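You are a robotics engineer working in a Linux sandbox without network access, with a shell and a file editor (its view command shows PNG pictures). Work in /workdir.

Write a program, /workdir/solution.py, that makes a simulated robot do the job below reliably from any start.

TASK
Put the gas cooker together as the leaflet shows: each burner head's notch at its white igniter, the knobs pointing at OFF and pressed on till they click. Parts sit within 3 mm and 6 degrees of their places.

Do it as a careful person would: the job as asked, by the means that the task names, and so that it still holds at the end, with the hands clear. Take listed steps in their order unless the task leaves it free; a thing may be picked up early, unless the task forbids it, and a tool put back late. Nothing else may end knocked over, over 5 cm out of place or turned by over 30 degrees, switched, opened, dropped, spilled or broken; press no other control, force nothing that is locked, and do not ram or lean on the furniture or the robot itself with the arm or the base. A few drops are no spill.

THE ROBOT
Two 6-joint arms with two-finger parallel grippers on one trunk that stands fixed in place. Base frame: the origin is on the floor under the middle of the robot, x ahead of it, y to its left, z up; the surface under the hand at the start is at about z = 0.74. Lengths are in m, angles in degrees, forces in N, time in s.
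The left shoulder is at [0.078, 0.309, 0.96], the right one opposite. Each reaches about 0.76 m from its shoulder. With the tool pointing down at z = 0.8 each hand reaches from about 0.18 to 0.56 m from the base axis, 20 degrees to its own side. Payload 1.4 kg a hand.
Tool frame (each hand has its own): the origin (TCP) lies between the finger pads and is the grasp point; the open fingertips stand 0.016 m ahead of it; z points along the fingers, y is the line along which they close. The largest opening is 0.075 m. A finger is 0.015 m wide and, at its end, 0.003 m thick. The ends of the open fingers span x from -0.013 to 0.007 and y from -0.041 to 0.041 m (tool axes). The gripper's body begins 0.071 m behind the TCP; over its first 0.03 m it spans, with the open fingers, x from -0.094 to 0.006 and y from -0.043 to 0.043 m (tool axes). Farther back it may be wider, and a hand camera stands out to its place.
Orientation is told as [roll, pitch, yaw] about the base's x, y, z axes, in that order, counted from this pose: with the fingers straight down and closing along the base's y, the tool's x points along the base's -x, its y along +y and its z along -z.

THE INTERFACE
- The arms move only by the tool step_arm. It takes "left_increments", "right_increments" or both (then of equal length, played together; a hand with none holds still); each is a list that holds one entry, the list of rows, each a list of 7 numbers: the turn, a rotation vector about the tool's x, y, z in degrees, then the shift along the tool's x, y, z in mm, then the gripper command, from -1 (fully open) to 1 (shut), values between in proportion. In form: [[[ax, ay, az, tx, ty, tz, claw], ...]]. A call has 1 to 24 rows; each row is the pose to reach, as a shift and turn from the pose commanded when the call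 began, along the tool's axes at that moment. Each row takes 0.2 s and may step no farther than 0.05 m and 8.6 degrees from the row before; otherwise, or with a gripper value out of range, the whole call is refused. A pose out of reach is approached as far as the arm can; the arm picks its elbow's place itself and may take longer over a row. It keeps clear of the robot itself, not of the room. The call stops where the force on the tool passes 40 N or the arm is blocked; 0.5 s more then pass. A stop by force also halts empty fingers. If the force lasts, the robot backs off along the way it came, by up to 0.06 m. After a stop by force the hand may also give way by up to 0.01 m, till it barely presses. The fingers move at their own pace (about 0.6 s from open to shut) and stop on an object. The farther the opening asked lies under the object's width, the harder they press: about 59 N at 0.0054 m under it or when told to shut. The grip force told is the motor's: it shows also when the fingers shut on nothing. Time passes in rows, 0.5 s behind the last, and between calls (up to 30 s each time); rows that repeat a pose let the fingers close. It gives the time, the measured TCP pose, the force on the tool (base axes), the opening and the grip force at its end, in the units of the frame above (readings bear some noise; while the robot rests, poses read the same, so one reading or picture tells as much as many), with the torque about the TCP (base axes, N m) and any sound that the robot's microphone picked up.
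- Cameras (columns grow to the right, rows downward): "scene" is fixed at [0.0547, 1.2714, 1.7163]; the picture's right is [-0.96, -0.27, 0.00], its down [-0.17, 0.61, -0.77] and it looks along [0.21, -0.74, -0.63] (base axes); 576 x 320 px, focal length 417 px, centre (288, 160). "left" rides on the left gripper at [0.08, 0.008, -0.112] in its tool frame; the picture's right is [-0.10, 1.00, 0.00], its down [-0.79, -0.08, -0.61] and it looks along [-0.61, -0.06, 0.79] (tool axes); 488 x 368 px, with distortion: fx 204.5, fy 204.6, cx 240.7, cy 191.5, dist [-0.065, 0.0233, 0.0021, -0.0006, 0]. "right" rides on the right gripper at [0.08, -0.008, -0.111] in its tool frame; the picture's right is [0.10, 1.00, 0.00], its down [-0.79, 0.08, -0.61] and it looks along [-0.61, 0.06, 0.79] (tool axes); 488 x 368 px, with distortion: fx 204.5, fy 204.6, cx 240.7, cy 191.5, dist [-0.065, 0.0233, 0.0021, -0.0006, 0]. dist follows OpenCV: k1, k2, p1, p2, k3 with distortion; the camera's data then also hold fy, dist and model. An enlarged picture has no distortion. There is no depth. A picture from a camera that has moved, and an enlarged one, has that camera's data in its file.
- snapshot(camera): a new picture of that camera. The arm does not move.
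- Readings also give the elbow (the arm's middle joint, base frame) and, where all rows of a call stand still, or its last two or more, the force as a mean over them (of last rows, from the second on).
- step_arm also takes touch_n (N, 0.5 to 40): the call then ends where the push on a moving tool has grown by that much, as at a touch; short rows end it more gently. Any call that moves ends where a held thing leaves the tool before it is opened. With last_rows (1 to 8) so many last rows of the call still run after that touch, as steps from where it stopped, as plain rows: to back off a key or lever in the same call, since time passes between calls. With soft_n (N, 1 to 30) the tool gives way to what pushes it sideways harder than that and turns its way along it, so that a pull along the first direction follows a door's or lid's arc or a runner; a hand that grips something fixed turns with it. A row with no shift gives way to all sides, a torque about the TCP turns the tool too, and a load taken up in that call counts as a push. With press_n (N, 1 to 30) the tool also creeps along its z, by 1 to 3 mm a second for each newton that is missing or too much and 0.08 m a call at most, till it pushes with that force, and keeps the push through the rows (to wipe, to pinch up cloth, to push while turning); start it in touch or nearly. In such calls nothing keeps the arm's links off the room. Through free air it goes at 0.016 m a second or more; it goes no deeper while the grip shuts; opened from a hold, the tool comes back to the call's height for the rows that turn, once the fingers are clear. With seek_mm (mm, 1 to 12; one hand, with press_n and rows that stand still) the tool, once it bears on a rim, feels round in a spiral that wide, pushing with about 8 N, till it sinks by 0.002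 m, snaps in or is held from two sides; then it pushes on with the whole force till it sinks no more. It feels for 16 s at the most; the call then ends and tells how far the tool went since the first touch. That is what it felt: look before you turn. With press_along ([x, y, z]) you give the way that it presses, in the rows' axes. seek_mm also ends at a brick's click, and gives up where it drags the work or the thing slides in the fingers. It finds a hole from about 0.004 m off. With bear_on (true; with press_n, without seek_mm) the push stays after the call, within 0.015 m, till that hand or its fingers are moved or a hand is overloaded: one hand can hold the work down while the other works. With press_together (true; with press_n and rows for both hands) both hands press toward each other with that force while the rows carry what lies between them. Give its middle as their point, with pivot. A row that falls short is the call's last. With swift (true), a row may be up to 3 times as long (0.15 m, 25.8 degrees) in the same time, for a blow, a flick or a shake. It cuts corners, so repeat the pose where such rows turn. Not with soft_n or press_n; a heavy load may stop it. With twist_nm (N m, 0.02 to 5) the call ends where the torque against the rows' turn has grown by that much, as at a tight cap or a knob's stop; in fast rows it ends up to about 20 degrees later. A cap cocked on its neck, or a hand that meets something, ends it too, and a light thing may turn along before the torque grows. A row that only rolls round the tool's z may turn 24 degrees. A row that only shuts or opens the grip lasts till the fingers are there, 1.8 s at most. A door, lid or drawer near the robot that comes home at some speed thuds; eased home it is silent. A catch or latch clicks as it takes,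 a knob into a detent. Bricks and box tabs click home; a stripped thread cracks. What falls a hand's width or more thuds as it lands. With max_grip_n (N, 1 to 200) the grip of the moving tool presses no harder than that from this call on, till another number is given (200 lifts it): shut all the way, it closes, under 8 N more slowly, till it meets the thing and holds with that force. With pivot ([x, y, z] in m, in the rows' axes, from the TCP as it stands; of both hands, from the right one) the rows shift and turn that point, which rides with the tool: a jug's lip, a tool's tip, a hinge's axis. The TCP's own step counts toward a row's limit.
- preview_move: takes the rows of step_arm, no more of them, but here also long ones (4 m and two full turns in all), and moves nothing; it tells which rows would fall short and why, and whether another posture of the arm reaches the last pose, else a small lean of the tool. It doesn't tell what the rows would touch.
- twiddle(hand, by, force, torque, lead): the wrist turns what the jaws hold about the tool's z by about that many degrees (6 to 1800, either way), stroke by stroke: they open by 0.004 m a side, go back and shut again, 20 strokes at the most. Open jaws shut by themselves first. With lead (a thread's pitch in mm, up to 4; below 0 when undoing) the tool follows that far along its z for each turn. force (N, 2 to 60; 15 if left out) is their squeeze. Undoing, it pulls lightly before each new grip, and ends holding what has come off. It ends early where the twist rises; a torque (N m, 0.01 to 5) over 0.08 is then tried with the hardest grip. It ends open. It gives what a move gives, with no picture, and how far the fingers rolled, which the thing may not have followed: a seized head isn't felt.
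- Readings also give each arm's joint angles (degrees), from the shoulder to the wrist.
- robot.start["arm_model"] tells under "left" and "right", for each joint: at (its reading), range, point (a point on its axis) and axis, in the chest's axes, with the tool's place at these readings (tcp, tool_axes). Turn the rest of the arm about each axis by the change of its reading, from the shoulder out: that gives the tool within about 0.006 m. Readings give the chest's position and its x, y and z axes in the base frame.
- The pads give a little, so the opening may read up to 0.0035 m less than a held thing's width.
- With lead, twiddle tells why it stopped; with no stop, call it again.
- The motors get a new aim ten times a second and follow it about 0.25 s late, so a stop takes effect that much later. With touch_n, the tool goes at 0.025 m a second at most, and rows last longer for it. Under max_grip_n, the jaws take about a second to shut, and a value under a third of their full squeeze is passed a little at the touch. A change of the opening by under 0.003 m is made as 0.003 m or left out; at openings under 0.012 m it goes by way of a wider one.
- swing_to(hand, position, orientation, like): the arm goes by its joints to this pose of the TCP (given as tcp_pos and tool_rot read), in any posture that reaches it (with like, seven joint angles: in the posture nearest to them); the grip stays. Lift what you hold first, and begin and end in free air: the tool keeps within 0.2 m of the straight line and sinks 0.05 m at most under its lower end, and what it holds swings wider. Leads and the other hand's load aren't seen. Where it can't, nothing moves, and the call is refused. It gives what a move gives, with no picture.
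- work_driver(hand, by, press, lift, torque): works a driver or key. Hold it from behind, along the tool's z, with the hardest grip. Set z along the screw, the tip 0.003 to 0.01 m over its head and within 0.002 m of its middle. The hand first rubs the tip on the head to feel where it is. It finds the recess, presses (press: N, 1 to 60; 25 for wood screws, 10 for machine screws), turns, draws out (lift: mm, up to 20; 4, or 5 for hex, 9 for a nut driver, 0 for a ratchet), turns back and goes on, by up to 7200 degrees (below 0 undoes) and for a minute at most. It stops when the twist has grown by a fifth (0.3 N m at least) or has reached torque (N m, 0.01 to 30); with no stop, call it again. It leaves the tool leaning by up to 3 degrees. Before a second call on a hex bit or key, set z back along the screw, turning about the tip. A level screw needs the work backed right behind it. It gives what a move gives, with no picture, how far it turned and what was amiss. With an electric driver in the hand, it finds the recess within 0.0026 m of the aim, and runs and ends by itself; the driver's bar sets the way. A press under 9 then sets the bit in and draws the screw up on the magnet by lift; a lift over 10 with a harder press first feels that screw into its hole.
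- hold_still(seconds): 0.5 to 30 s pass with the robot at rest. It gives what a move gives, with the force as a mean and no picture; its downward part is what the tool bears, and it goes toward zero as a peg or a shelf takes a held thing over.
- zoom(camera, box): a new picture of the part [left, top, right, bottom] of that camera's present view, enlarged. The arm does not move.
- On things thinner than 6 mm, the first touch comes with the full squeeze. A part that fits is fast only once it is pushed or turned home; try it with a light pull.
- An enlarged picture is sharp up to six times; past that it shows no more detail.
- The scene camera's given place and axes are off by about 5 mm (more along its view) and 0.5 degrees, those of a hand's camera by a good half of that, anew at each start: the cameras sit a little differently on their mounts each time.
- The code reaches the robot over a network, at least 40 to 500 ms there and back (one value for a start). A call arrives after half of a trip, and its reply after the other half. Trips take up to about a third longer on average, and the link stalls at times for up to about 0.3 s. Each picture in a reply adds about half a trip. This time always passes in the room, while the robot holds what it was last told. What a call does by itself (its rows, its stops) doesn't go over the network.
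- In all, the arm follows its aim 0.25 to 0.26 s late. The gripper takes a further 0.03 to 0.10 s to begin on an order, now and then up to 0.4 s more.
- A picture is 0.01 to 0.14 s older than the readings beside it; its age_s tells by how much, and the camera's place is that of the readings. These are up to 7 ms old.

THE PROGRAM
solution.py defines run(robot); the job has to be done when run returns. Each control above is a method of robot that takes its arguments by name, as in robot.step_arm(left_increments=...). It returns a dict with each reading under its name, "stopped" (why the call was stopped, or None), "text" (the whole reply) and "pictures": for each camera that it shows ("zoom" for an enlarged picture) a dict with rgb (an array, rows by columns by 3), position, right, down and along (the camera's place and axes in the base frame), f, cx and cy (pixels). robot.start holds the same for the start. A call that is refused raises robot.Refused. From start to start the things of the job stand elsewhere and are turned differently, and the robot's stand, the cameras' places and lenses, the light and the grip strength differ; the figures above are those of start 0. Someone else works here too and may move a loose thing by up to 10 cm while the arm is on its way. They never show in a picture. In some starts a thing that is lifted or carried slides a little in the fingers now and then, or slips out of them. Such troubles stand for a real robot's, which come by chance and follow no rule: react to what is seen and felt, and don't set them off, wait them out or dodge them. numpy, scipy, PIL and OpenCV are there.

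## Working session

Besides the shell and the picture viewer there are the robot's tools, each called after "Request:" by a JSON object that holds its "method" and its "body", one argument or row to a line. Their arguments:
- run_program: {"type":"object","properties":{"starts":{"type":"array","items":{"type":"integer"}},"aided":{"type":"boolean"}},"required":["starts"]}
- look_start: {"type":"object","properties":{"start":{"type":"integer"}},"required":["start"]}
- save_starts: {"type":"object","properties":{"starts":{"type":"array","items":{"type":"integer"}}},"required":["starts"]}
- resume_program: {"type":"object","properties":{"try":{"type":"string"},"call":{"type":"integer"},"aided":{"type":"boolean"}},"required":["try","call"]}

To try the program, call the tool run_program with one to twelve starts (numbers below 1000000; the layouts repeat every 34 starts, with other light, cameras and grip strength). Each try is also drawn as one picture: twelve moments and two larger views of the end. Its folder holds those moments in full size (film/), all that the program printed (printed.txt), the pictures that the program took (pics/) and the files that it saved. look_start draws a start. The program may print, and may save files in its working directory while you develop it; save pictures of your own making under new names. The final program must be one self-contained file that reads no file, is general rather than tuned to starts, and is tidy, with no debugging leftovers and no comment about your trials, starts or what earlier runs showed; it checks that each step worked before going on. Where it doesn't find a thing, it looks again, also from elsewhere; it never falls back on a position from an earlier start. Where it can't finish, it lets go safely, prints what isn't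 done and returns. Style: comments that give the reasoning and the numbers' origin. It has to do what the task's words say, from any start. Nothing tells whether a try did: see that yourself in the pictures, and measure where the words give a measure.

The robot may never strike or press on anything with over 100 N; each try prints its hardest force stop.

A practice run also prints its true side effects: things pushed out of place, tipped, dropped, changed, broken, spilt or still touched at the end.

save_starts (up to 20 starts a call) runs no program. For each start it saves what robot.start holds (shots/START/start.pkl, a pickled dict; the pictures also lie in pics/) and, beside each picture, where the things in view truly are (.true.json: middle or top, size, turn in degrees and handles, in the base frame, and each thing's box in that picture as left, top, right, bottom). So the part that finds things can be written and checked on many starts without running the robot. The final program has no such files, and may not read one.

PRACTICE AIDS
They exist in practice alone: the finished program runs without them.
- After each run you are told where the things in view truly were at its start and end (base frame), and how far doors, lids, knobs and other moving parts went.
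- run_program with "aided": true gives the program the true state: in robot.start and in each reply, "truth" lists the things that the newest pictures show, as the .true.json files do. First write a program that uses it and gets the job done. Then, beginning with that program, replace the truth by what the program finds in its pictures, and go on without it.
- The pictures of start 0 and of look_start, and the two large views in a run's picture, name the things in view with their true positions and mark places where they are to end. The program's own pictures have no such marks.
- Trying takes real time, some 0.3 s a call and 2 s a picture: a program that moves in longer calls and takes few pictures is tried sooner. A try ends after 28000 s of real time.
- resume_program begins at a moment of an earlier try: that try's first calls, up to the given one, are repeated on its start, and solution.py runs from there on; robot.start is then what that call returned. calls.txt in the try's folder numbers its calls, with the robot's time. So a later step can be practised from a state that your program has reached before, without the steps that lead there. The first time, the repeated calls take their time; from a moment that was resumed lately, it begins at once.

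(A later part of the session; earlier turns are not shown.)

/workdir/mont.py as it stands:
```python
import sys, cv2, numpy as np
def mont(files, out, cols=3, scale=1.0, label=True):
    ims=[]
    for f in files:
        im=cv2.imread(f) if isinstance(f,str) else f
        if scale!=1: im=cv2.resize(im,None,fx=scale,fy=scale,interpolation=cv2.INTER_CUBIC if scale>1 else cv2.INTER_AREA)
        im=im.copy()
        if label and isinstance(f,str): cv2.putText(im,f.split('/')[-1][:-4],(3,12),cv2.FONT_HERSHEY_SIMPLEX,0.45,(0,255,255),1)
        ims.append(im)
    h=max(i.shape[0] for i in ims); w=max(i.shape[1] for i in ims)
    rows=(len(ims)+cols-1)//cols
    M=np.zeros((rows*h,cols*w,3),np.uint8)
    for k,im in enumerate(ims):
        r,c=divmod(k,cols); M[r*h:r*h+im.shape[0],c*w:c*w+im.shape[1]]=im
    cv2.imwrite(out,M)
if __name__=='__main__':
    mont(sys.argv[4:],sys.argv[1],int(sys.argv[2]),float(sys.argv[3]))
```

View /workdir/tmp/m.png

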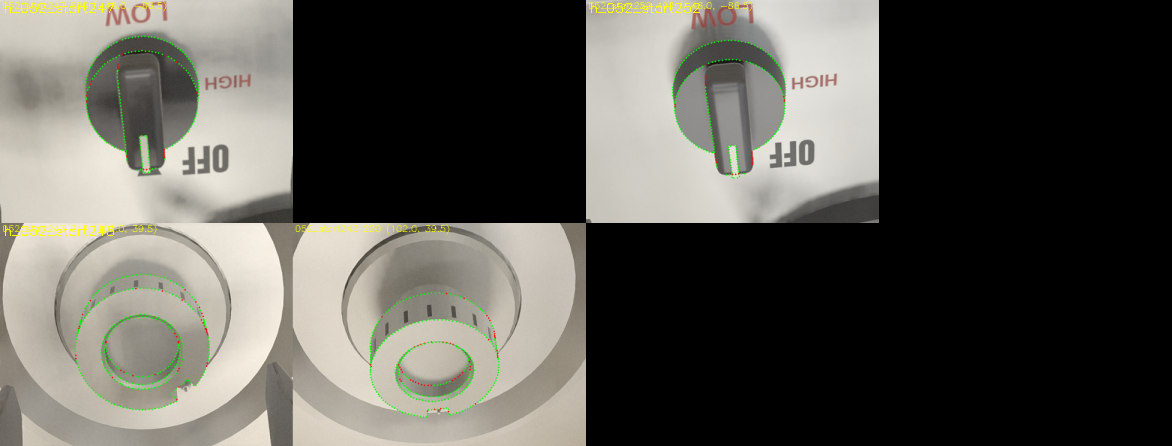

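View /workdir/tmp/m2.png

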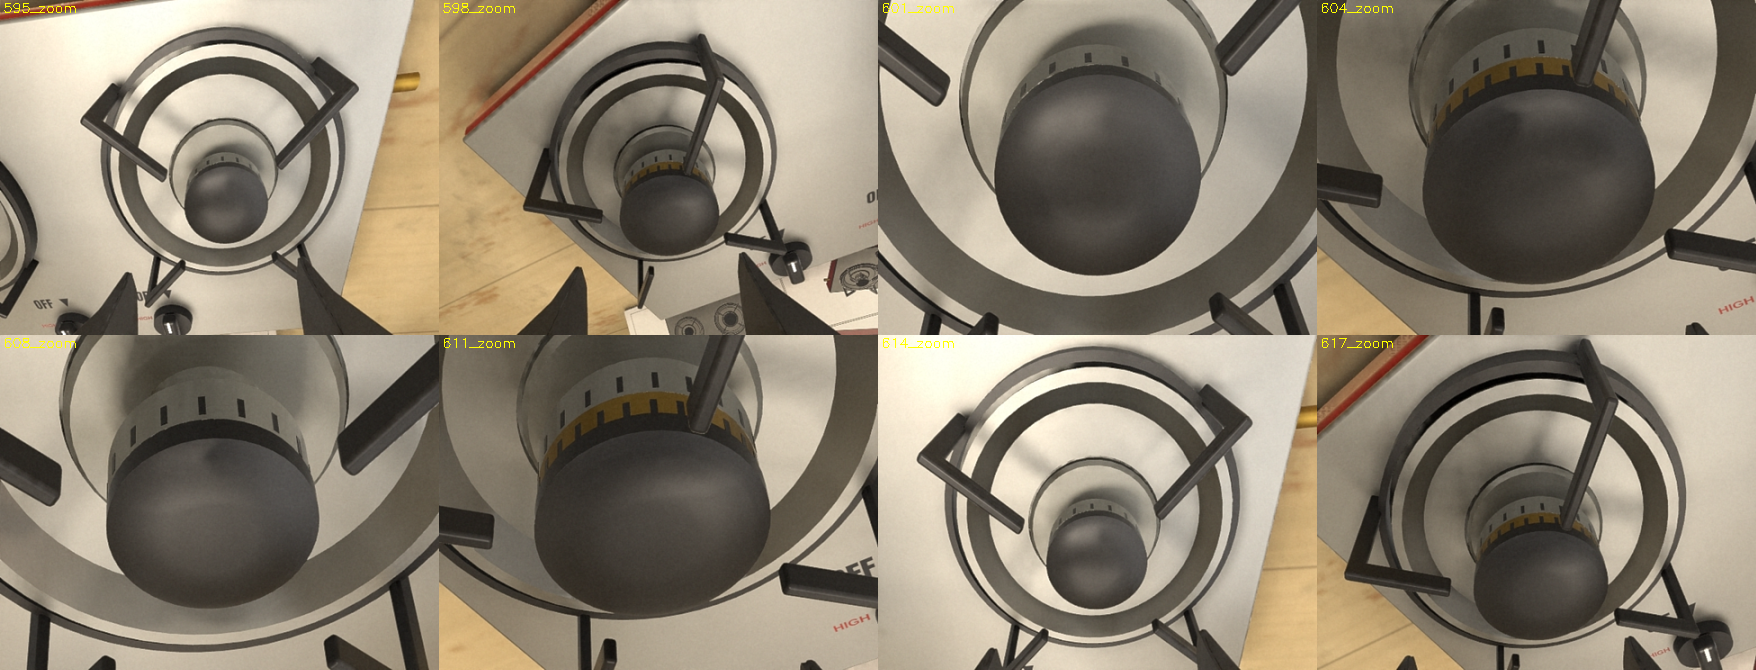

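View /workdir/runs/052_start248/film.png

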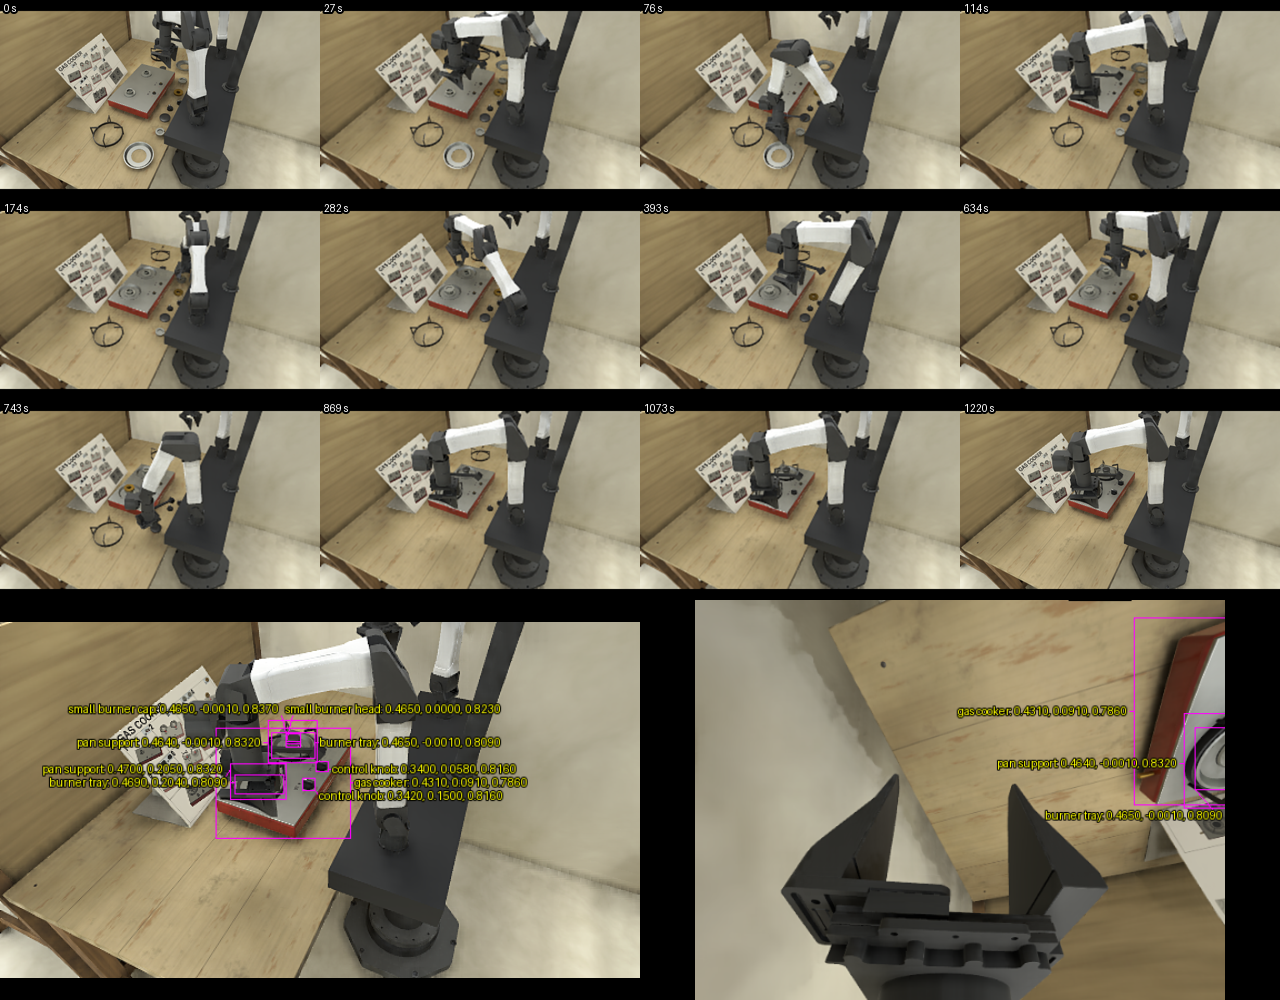

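```bash
cd /workdir && awk '$2>380 && $2<745' runs/052_start248/calls.txt | paste - - - - - - - - | cut -c1-220; ls runs/052_start248/pics/*.png | xargs -n1 basename | awk '{n=$1+0; if(n>=300&&n<=520)printf "%s ", $1}'
```

```text
292 388.6 s step_arm	293 388.7 s zoom	294 392.9 s zoom	295 398.1 s step_arm	296 400.4 s step_arm	297 400.5 s zoom	298 404.2 s zoom	299 408.7 s step_arm
300 410.3 s step_arm	301 410.4 s zoom	302 416.8 s zoom	303 419.9 s zoom	304 424.1 s step_arm	305 425.9 s step_arm	306 426.1 s zoom	307 429.9 s zoom
308 434.8 s step_arm	309 437.5 s step_arm	310 437.6 s zoom	311 445.1 s step_arm	312 445.2 s zoom	313 451.3 s zoom	314 457.9 s step_arm	315 458.0 s zoom
316 464.2 s step_arm	317 467.2 s step_arm	318 467.3 s zoom	319 475.4 s step_arm	320 477.1 s step_arm	321 477.2 s zoom	322 482.9 s step_arm	323 483.0 s zoom
324 491.5 s step_arm	325 491.6 s zoom	326 497.7 s zoom	327 503.8 s step_arm	328 503.9 s zoom	329 509.8 s step_arm	330 509.9 s zoom	331 516.2 s step_arm
332 516.4 s zoom	333 525.5 s step_arm	334 525.6 s zoom	335 529.8 s zoom	336 535.7 s step_arm	337 537.9 s step_arm	338 538.0 s zoom	339 541.6 s zoom
340 547.4 s step_arm	341 549.0 s step_arm	342 549.1 s zoom	343 555.1 s zoom	344 558.0 s zoom	345 563.4 s step_arm	346 565.2 s step_arm	347 565.3 s zoom
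348 569.2 s zoom	349 573.3 s step_arm	350 575.9 s step_arm	351 576.0 s zoom	352 583.5 s step_arm	353 583.6 s zoom	354 589.9 s zoom	355 598.8 s step_arm
356 598.9 s zoom	357 605.2 s step_arm	358 608.3 s step_arm	359 608.4 s zoom	360 617.4 s step_arm	361 619.0 s step_arm	362 619.1 s zoom	363 625.2 s step_arm
364 625.3 s zoom	365 634.5 s step_arm	366 634.5 s zoom	367 641.4 s zoom	368 649.0 s step_arm	369 649.1 s zoom	370 650.3 s step_arm	371 650.4 s preview_move
372 652.0 s step_arm	373 652.1 s zoom	374 654.1 s step_arm	375 655.8 s step_arm	376 656.8 s step_arm	377 656.9 s zoom	378 663.1 s step_arm	379 666.1 s step_arm
380 666.2 s zoom	381 667.8 s step_arm	382 669.4 s step_arm	383 671.0 s step_arm	384 675.3 s step_arm	385 675.4 s zoom	386 679.3 s zoom	387 684.4 s step_arm
388 684.5 s zoom	389 685.8 s step_arm	390 685.9 s preview_move	391 687.4 s step_arm	392 687.5 s zoom	393 688.7 s step_arm	394 690.4 s step_arm	395 691.4 s step_arm
396 691.5 s zoom	397 696.3 s step_arm	398 696.4 s zoom	399 696.6 s snapshot	400 698.0 s step_arm	401 698.1 s zoom	402 698.3 s snapshot	403 700.1 s step_arm
404 700.2 s zoom	405 700.5 s snapshot	406 702.0 s step_arm	407 703.0 s step_arm	408 703.9 s step_arm	409 704.9 s step_arm	410 705.0 s zoom	411 705.1 s snapshot
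412 707.5 s step_arm	413 707.6 s zoom	414 707.8 s snapshot	415 713.5 s step_arm	416 713.6 s zoom	417 715.0 s step_arm	418 715.1 s preview_move	419 716.9 s step_arm
420 717.0 s zoom	421 723.0 s step_arm	422 723.1 s zoom	423 726.2 s zoom	424 732.8 s step_arm	425 733.0 s zoom	426 734.3 s step_arm	427 734.4 s preview_move
428 735.8 s step_arm	429 735.9 s zoom	430 737.1 s step_arm	431 738.8 s step_arm	432 739.8 s step_arm	433 739.9 s zoom	434 741.8 s step_arm	435 742.6 s swing_to
436 743.6 s step_arm							
300_zoom.png 301_zoom.png 305_zoom.png 306_right.png 309_zoom.png 310_left.png 312_zoom.png 313_left.png 316_zoom.png 317_right.png 321_zoom.png 322_zoom.png 324_zoom.png 327_zoom.png 329_zoom.png 331_zoom.png 332_zoom.png 336_zoom.png 337_zoom.png 340_zoom.png 341_zoom.png 343_zoom.png 346_zoom.png 347_zoom.png 350_zoom.png 353_zoom.png 354_zoom.png 356_zoom.png 359_zoom.png 363_zoom.png 365_zoom.png 367_zoom.png 368_zoom.png 371_zoom.png 373_zoom.png 375_zoom.png 377_zoom.png 378_zoom.png 382_zoom.png 383_zoom.png 386_zoom.png 387_zoom.png 388_zoom.png 392_zoom.png 393_zoom.png 396_zoom.png 398_zoom.png 399_zoom.png 402_zoom.png 405_zoom.png 408_zoom.png 410_zoom.png 413_zoom.png 414_zoom.png 416_zoom.png 420_zoom.png 424_zoom.png 427_zoom.png 433_zoom.png 434_zoom.png 436_zoom.png 440_zoom.png 444_zoom.png 446_zoom.png 447_left.png 449_zoom.png 450_left.png 452_zoom.png 453_left.png 459_zoom.png 460_left.png 462_zoom.png 463_left.png 465_zoom.png 469_zoom.png 471_zoom.png 472_zoom.png 474_zoom.png 478_zoom.png 482_zoom.png 488_zoom.png 489_zoom.png 491_zoom.png 495_zoom.png 499_zoom.png 501_zoom.png 502_left.png 504_zoom.png 505_left.png 507_zoom.png 508_left.png 513_zoom.png 514_left.png 516_zoom.png 517_left.png 
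```

```bash
cd /workdir && cat src/g_plan.py
```

```text
# ---------------------------------------------------------------- choosing hand, grasp and way

class Plan:
    """Take the part with this arm and grasp to `seat` on the cooker, to `spot` on the table, or else set it right."""

    def __init__(self, cost, arm=None, grasp=None, seat=None, spot=None):
        self.cost, self.arm, self.grasp, self.seat, self.spot = cost, arm, grasp, seat, spot


def strain(q):
    """What a posture costs: little in mid range, about 1 where a joint nears its end."""
    _, _, elbow, pitch, yaw, roll = q / DEG
    return (max(0, (52 - elbow) / 14) ** 2 + 0.5 * max(0, (abs(pitch) - 72) / 12) ** 2
            + (yaw / 70) ** 2 + 0.5 * (roll / 100) ** 4)


def reach_costs(world, arm, part, options, rise=0.0):
    """What it costs to bring the hand to the part, for each (grasp, pose of the part) at one place.

    The cost is infinite where the arm does not reach, the hand does not fit, or it cannot `rise` from there."""
    costs, ways = np.full(len(options), np.inf), {}
    for i, (grasp, place) in enumerate(options):
        way = grasp.tool(place), grasp.tool(place, max(0.03, part.kind.way_off(grasp)))
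        postures = [arm.joints(way[0], 2 * DEG)]
        if postures[0] is not None:
            postures += [arm.joints(T, 2 * DEG) for T in (way[1], raised(way[0], rise))]
        if all(q is not None for q in postures):
            ways[i] = *way, *map(arm.as_read, postures[:2])
            costs[i] = grasp.cost + max(map(strain, postures)) + sum(
                3 for T in arm.shunned if (np.abs(between(T, way[0])) < [0.02] * 3 + [13 * DEG] * 3).all())
    if not ways:
        return costs
    body = carried(place, part.kind.points)
    middle, tools = body.mean(0), np.array(list(ways.values()))
    # Where the part itself lies in the room left for the leaflet, the leaflet is not on that side.
    near = [(shape, back) for shape, back in world.obstacles(but=[part])
            if (0.03 if shape is LEAFLET else -1) < shape.gaps(carried(back, [middle]))[0] < 0.3]
    hand = hand_points(grasp.opening)
    points = np.einsum("nwij,pj->nwpi", tools[..., :3, :3], hand) + tools[..., None, :3, 3]
    # The robot keeps the hand off its body by the readings, which may lie a centimetre from the truth.
    off_body = clearance(points[:, 2:], [(BODY, np.eye(4))]).min(1)
    tools, points = tools[:, :2], points[:, :2]
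    over_table = (points[..., 2] - TABLE + 0.012 * (hand[:, 2] > -0.02)).min((1, 2))
    floor = body[:, 2].min() + 0.012                    # the tips may brush what the part lies on
    points[..., 2] = np.maximum(points[..., 2], floor)
    gaps = np.minimum.reduce([clearance(points, near).min(1), over_table, off_body])
    # A corner may also poke a finger's face, between the hand's points.
    edges = np.vstack([middle + UP] + [carried(inverse(back), shape.edge_points) for shape, back in near])
    edges = edges[(np.linalg.norm((edges - middle)[:, :2], axis=1) < 0.14) & (edges[:, 2] > floor)]
    poking = (edges - tools[:, 0, None, :3, 3]) @ tools[:, 0, :3, :3]
    gaps = np.minimum(gaps, clearance(poking, [(hand_solids(grasp.opening), np.eye(4))]))
    extra = np.where(gaps < 0, np.inf, 2 * np.maximum(0, 1.5 - gaps / (8 * MM)) ** 2 + 5 * (gaps < 2.5 * MM))
    eyes = (tools @ arm.mount[:, 3]).mean(1)[:, None, :3]
    sight = clearance(middle + (eyes - middle) * np.linspace(0.3, 1, 20)[:, None], near)
    extra += 1.5 * np.clip(1 - sight / 0.015, 0, 1.5) ** 2          # something may hide the part from the camera
    parked = np.linalg.norm(tools[:, 0, :2, 3] - world.parking(world.other(arm))[:2, 3], axis=1)
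    costs[list(ways)] += extra + np.maximum(0, (0.27 - parked) / 0.07) ** 2
    return costs


def grasp_costs(world, arm, part, place, turns=(0,), rise=0.0, taking=False):
    """The cost of each heading and grasp of the part at `place`."""
    costs = np.full((HEADINGS, len(part.kind.grasps)), np.inf)
    if np.linalg.norm(place[:3, 3] - arm.foot) < 0.85:
        for v, grasp in enumerate(part.kind.grasps):
            steps = list({(k + t) % HEADINGS for k in grasp.steps for t in turns})
            swing = grasp.swing if taking else np.eye(4)
            costs[steps, v] = reach_costs(world, arm, part, [(grasp, place @ TURNS[k] @ swing) for k in steps], rise)
    return costs


def free_spots(world, part, mover, fitters):
    """Some free places on the table that lie well for an arm that has the part and one that can put it on."""
    spots = grid(0.7, 0.02) + (0.4, 0.15, TABLE)
    spots = spots[(spots[:, :2] @ world.ground[:, :2].T + world.ground[:, 2]).max(1) < -part.kind.radius]
    room = np.full(len(spots), 0.05)
    for shape, back in world.obstacles(but=[part]):
        if shape is not BODY:
            room = np.minimum(room, shape.gaps(carried(back, spots + 8 * MM * UP)) - part.kind.radius)
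    for other in world.parts:
        if other is not part and other.seat is None:
            distance = np.linalg.norm(spots - other.place[:3, 3], axis=1)
            room = np.minimum(room, distance - other.kind.radius - part.kind.radius)

    def stretch(arms):                                  # an arm works best 0.3 to 0.42 m from its foot
        return np.min([np.maximum(0, np.abs(np.linalg.norm((spots - a.foot)[:, :2], axis=1) - 0.36) - 0.06)
                       for a in arms], axis=0)

    score = (stretch([mover]) + stretch(fitters) + 2 * np.maximum(0, 0.28 - spots[:, 0]) - 2 * room
             + 0.1 * np.linalg.norm(spots - part.place[:3, 3], axis=1))
    score[room < 12 * MM] = np.inf
    chosen = []
    while len(chosen) < 6 and np.isfinite(score.min()):
        chosen.append(spots[np.argmin(score)])
        score[np.linalg.norm(spots - chosen[-1], axis=1) < 0.05] = np.inf
    return chosen


def landing(world, arm, part, grasp, spots):
    """Cost and pose of the part when it is set down on one of the spots, as upright as the hand can turn it."""
    kind, best = part.kind, (np.inf, None)
    for tilt in sorted(np.arange(-96, 97, 6), key=abs):
        lying = kind.lying(turn(tilt * DEG * grasp.place[:3, 1]))
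        if kind.turning:                                # leave it room to topple
            lying[:2, 3] += 0.3 * kind.radius * lying[:2, 2]
        cost = abs(tilt) / 12 + 2 * (tilt != 0)
        if cost < best[0] and tilt_of(lying @ grasp.place) > 115 * DEG:
            for spot in spots:
                places = [pose(position=spot) @ Z @ lying for Z in TURNS]
                costs = cost + reach_costs(world, arm, part, [(grasp, place) for place in places])
                best = min(best, (costs.min(), places[np.argmin(costs)]), key=lambda option: option[0])
    return best


def righting_plan(world, part):
    """Span a tumbled part across its level diameter, so that leaning the hand the other way turns it back.

    The table lets the hand lean by about 100 degrees in all; what lies upside down may need two goes."""
    kind, place = part.kind, part.place
    middle = carried(place, kind.rim * UP)
    depth = min(6 * MM, middle[2] - carried(place, kind.points)[:, 2].min() - 2.5 * MM)
    span, opening = kind.grasps[-1].span, min(OPEN, kind.grasps[-1].opening + 6 * MM)
    best = Plan(np.inf)
    for arm in world.arms:
        spots = free_spots(world, part, arm, [arm])[:3]
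        for lean in range(-42, 55, 8):
            for side in (-1, 1):                        # the camera on one side of the part's axis or the other
                grasps = []
                for Z in TURNS:
                    T = inverse(place) @ shifted(Z @ pinch(lean), middle - depth * UP)
                    if abs(T[2, 1]) < math.sin(11 * DEG) and side * Z[:3, 0] @ place[:3, 2] >= 0:
                        grasps.append(Grasp(T, None, 0.3 * (lean / 30) ** 2 + 30 * T[2, 1] ** 2, span, opening))
                costs = reach_costs(world, arm, part, [(grasp, place) for grasp in grasps])
                if costs.min(initial=np.inf) < best.cost:
                    grasp = grasps[np.argmin(costs)]
                    cost = costs.min() + landing(world, arm, part, grasp, spots)[0] - grasp.cost
                    best = min(best, Plan(cost, arm, grasp), key=lambda plan: plan.cost)
    return best


def clearing_plan(world, part):
    """Take a part that lies on the cooker, leans on something or has turned over to a free place on the table."""
    best = Plan(np.inf)
    for arm in world.arms:
        spots = free_spots(world, part, arm, [arm])[:3]
        for sort in part.kind.grasps + part.kind.turning:
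            grasps = [sort.turned(step) for step in sort.steps]
            costs = reach_costs(world, arm, part, [(grasp, part.place @ grasp.swing) for grasp in grasps])
            if costs.min() < best.cost:
                grasp = grasps[np.argmin(costs)]
                cost = costs.min() + landing(world, arm, part, grasp, spots)[0] - grasp.cost
                best = min(best, Plan(cost, arm, grasp), key=lambda plan: plan.cost)
    return best


def make_plan(world, part, seat):
    """The cheapest way to bring the part to its seat, if need be by way of the table."""
    kind = part.kind
    if kind.rim and tilt_of(part.place) > 10 * DEG:
        return righting_plan(world, part)
    if seat is None or tilt_of(part.place) > 50 * DEG:
        return clearing_plan(world, part)
    take, give, best = {}, {}, Plan(np.inf)
    for arm in world.arms:
        take[arm] = grasp_costs(world, arm, part, part.place, taking=True)
        costs = grasp_costs(world, arm, part, world.cooker @ seat, kind.turns, kind.entry + 0.01)
        take[arm][kind.barred] += 1                     # a finger may sink into the notch
        costs[kind.barred] = np.inf
        give[arm] = np.array([np.roll(costs, -t, 0) for t in kind.turns])
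        total = take[arm] + give[arm]
        t, step, v = np.unravel_index(np.argmin(total), total.shape)
        if total[t, step, v] < best.cost:
            best = Plan(total[t, step, v], arm, kind.grasps[v].turned(step), seat=seat @ TURNS[kind.turns[t]])
    detour = 2.0                                        # what putting it down on the way costs
    least_give = min(costs.min() for costs in give.values())
    fitters = [arm for arm in world.arms if give[arm].min() < least_give + 0.5]
    for arm in sorted(world.arms, key=lambda a: take[a].min()):
        if take[arm].min() + detour + least_give >= best.cost:
            break
        for spot in free_spots(world, part, arm, fitters):
            there = {a: grasp_costs(world, a, part, pose(position=spot), ANY) for a in {arm, *fitters}}
            for yaw in ANY:
                onward = min((np.roll(there[a], -yaw, 0) + give[a]).min() for a in fitters)
                total = take[arm] + np.roll(there[arm], -yaw, 0) + onward + detour
                step, v = np.unravel_index(np.argmin(total), total.shape)
                if total[step, v] < best.cost:
                    best = Plan(total[step, v], arm, kind.grasps[v].turned(step), spot=flat(*spot) @ TURNS[yaw])
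    return best


def find_way(world, arm, goal):
    """Joint angles from here to the goal: up, across as low as is safe, and down."""
    start = arm.tool
    end, points, safe = arm.joints_near(goal), hand_points(max(arm.width, arm.opening)), 18 * MM
    if arm.load:                                        # a wide part droops more, and may tip in the fingers
        points = np.vstack([points, carried(arm.load.held, arm.load.kind.points)])
        safe += 0.28 * arm.load.kind.radius

    def gap(postures, obstacle):
        return clearance(np.array([carried(arm.tool_at(q), points) for q in postures]), [obstacle]).min()

    def climb(T, height):
        return [arm.joints_near(raised(T, z)) for z in np.arange(height - T[2, 3], 1e-4, -0.02)[::-1]]

    # The room left for walls and leaflet is generous: a way may go as far into it as its ends do.
    obstacles = world.obstacles() + [(TABLE_TOP, np.eye(4))]
    allowed = [max(0, safe - gap([arm.q, end], o)) if o[0] in (world.walls, LEAFLET) else 0 for o in obstacles]
    ways = []
    for height in np.arange(min(start[2, 3], goal[2, 3]), 1.05, 0.015):
        try:
            up, down = [arm.q] + climb(start, height), climb(goal, height)[::-1] + [end]
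        except Trouble:                                 # the arm cannot rise any higher here
            break
        count = 2 + int(np.abs(down[0] - up[-1]).max() / (2.5 * DEG))
        across = list(np.linspace(up[-1], down[0], count))
        ways.append((min(gap(across, o) + a for o, a in zip(obstacles, allowed)), up[1:] + across[1:] + down[1:]))
        if ways[-1][0] > safe - MM:
            break
    least, way = max(ways, key=lambda w: w[0], default=(0, None))
    if least < 3 * MM:
        raise Trouble("no clear way")
    return way


def rest(world, arm):
    T = world.parking(arm)
    if np.linalg.norm(arm.tool[:3, 3] - T[:3, 3]) > 0.04:
        arm.follow(find_way(world, arm, T), 0.25)


def travel(world, arm, goal):
    rest(world, world.other(arm))
    arm.follow(find_way(world, arm, goal), 0.15 if arm.load else 0.25)
```

```bash
cd /workdir && python mont.py tmp/m.png 7 0.5 $(ls runs/052_start248/pics/*_zoom.png | awk -F/ '{n=$4+0; if(n>=280&&n<=444)print}')
```

```text
(no output)
```

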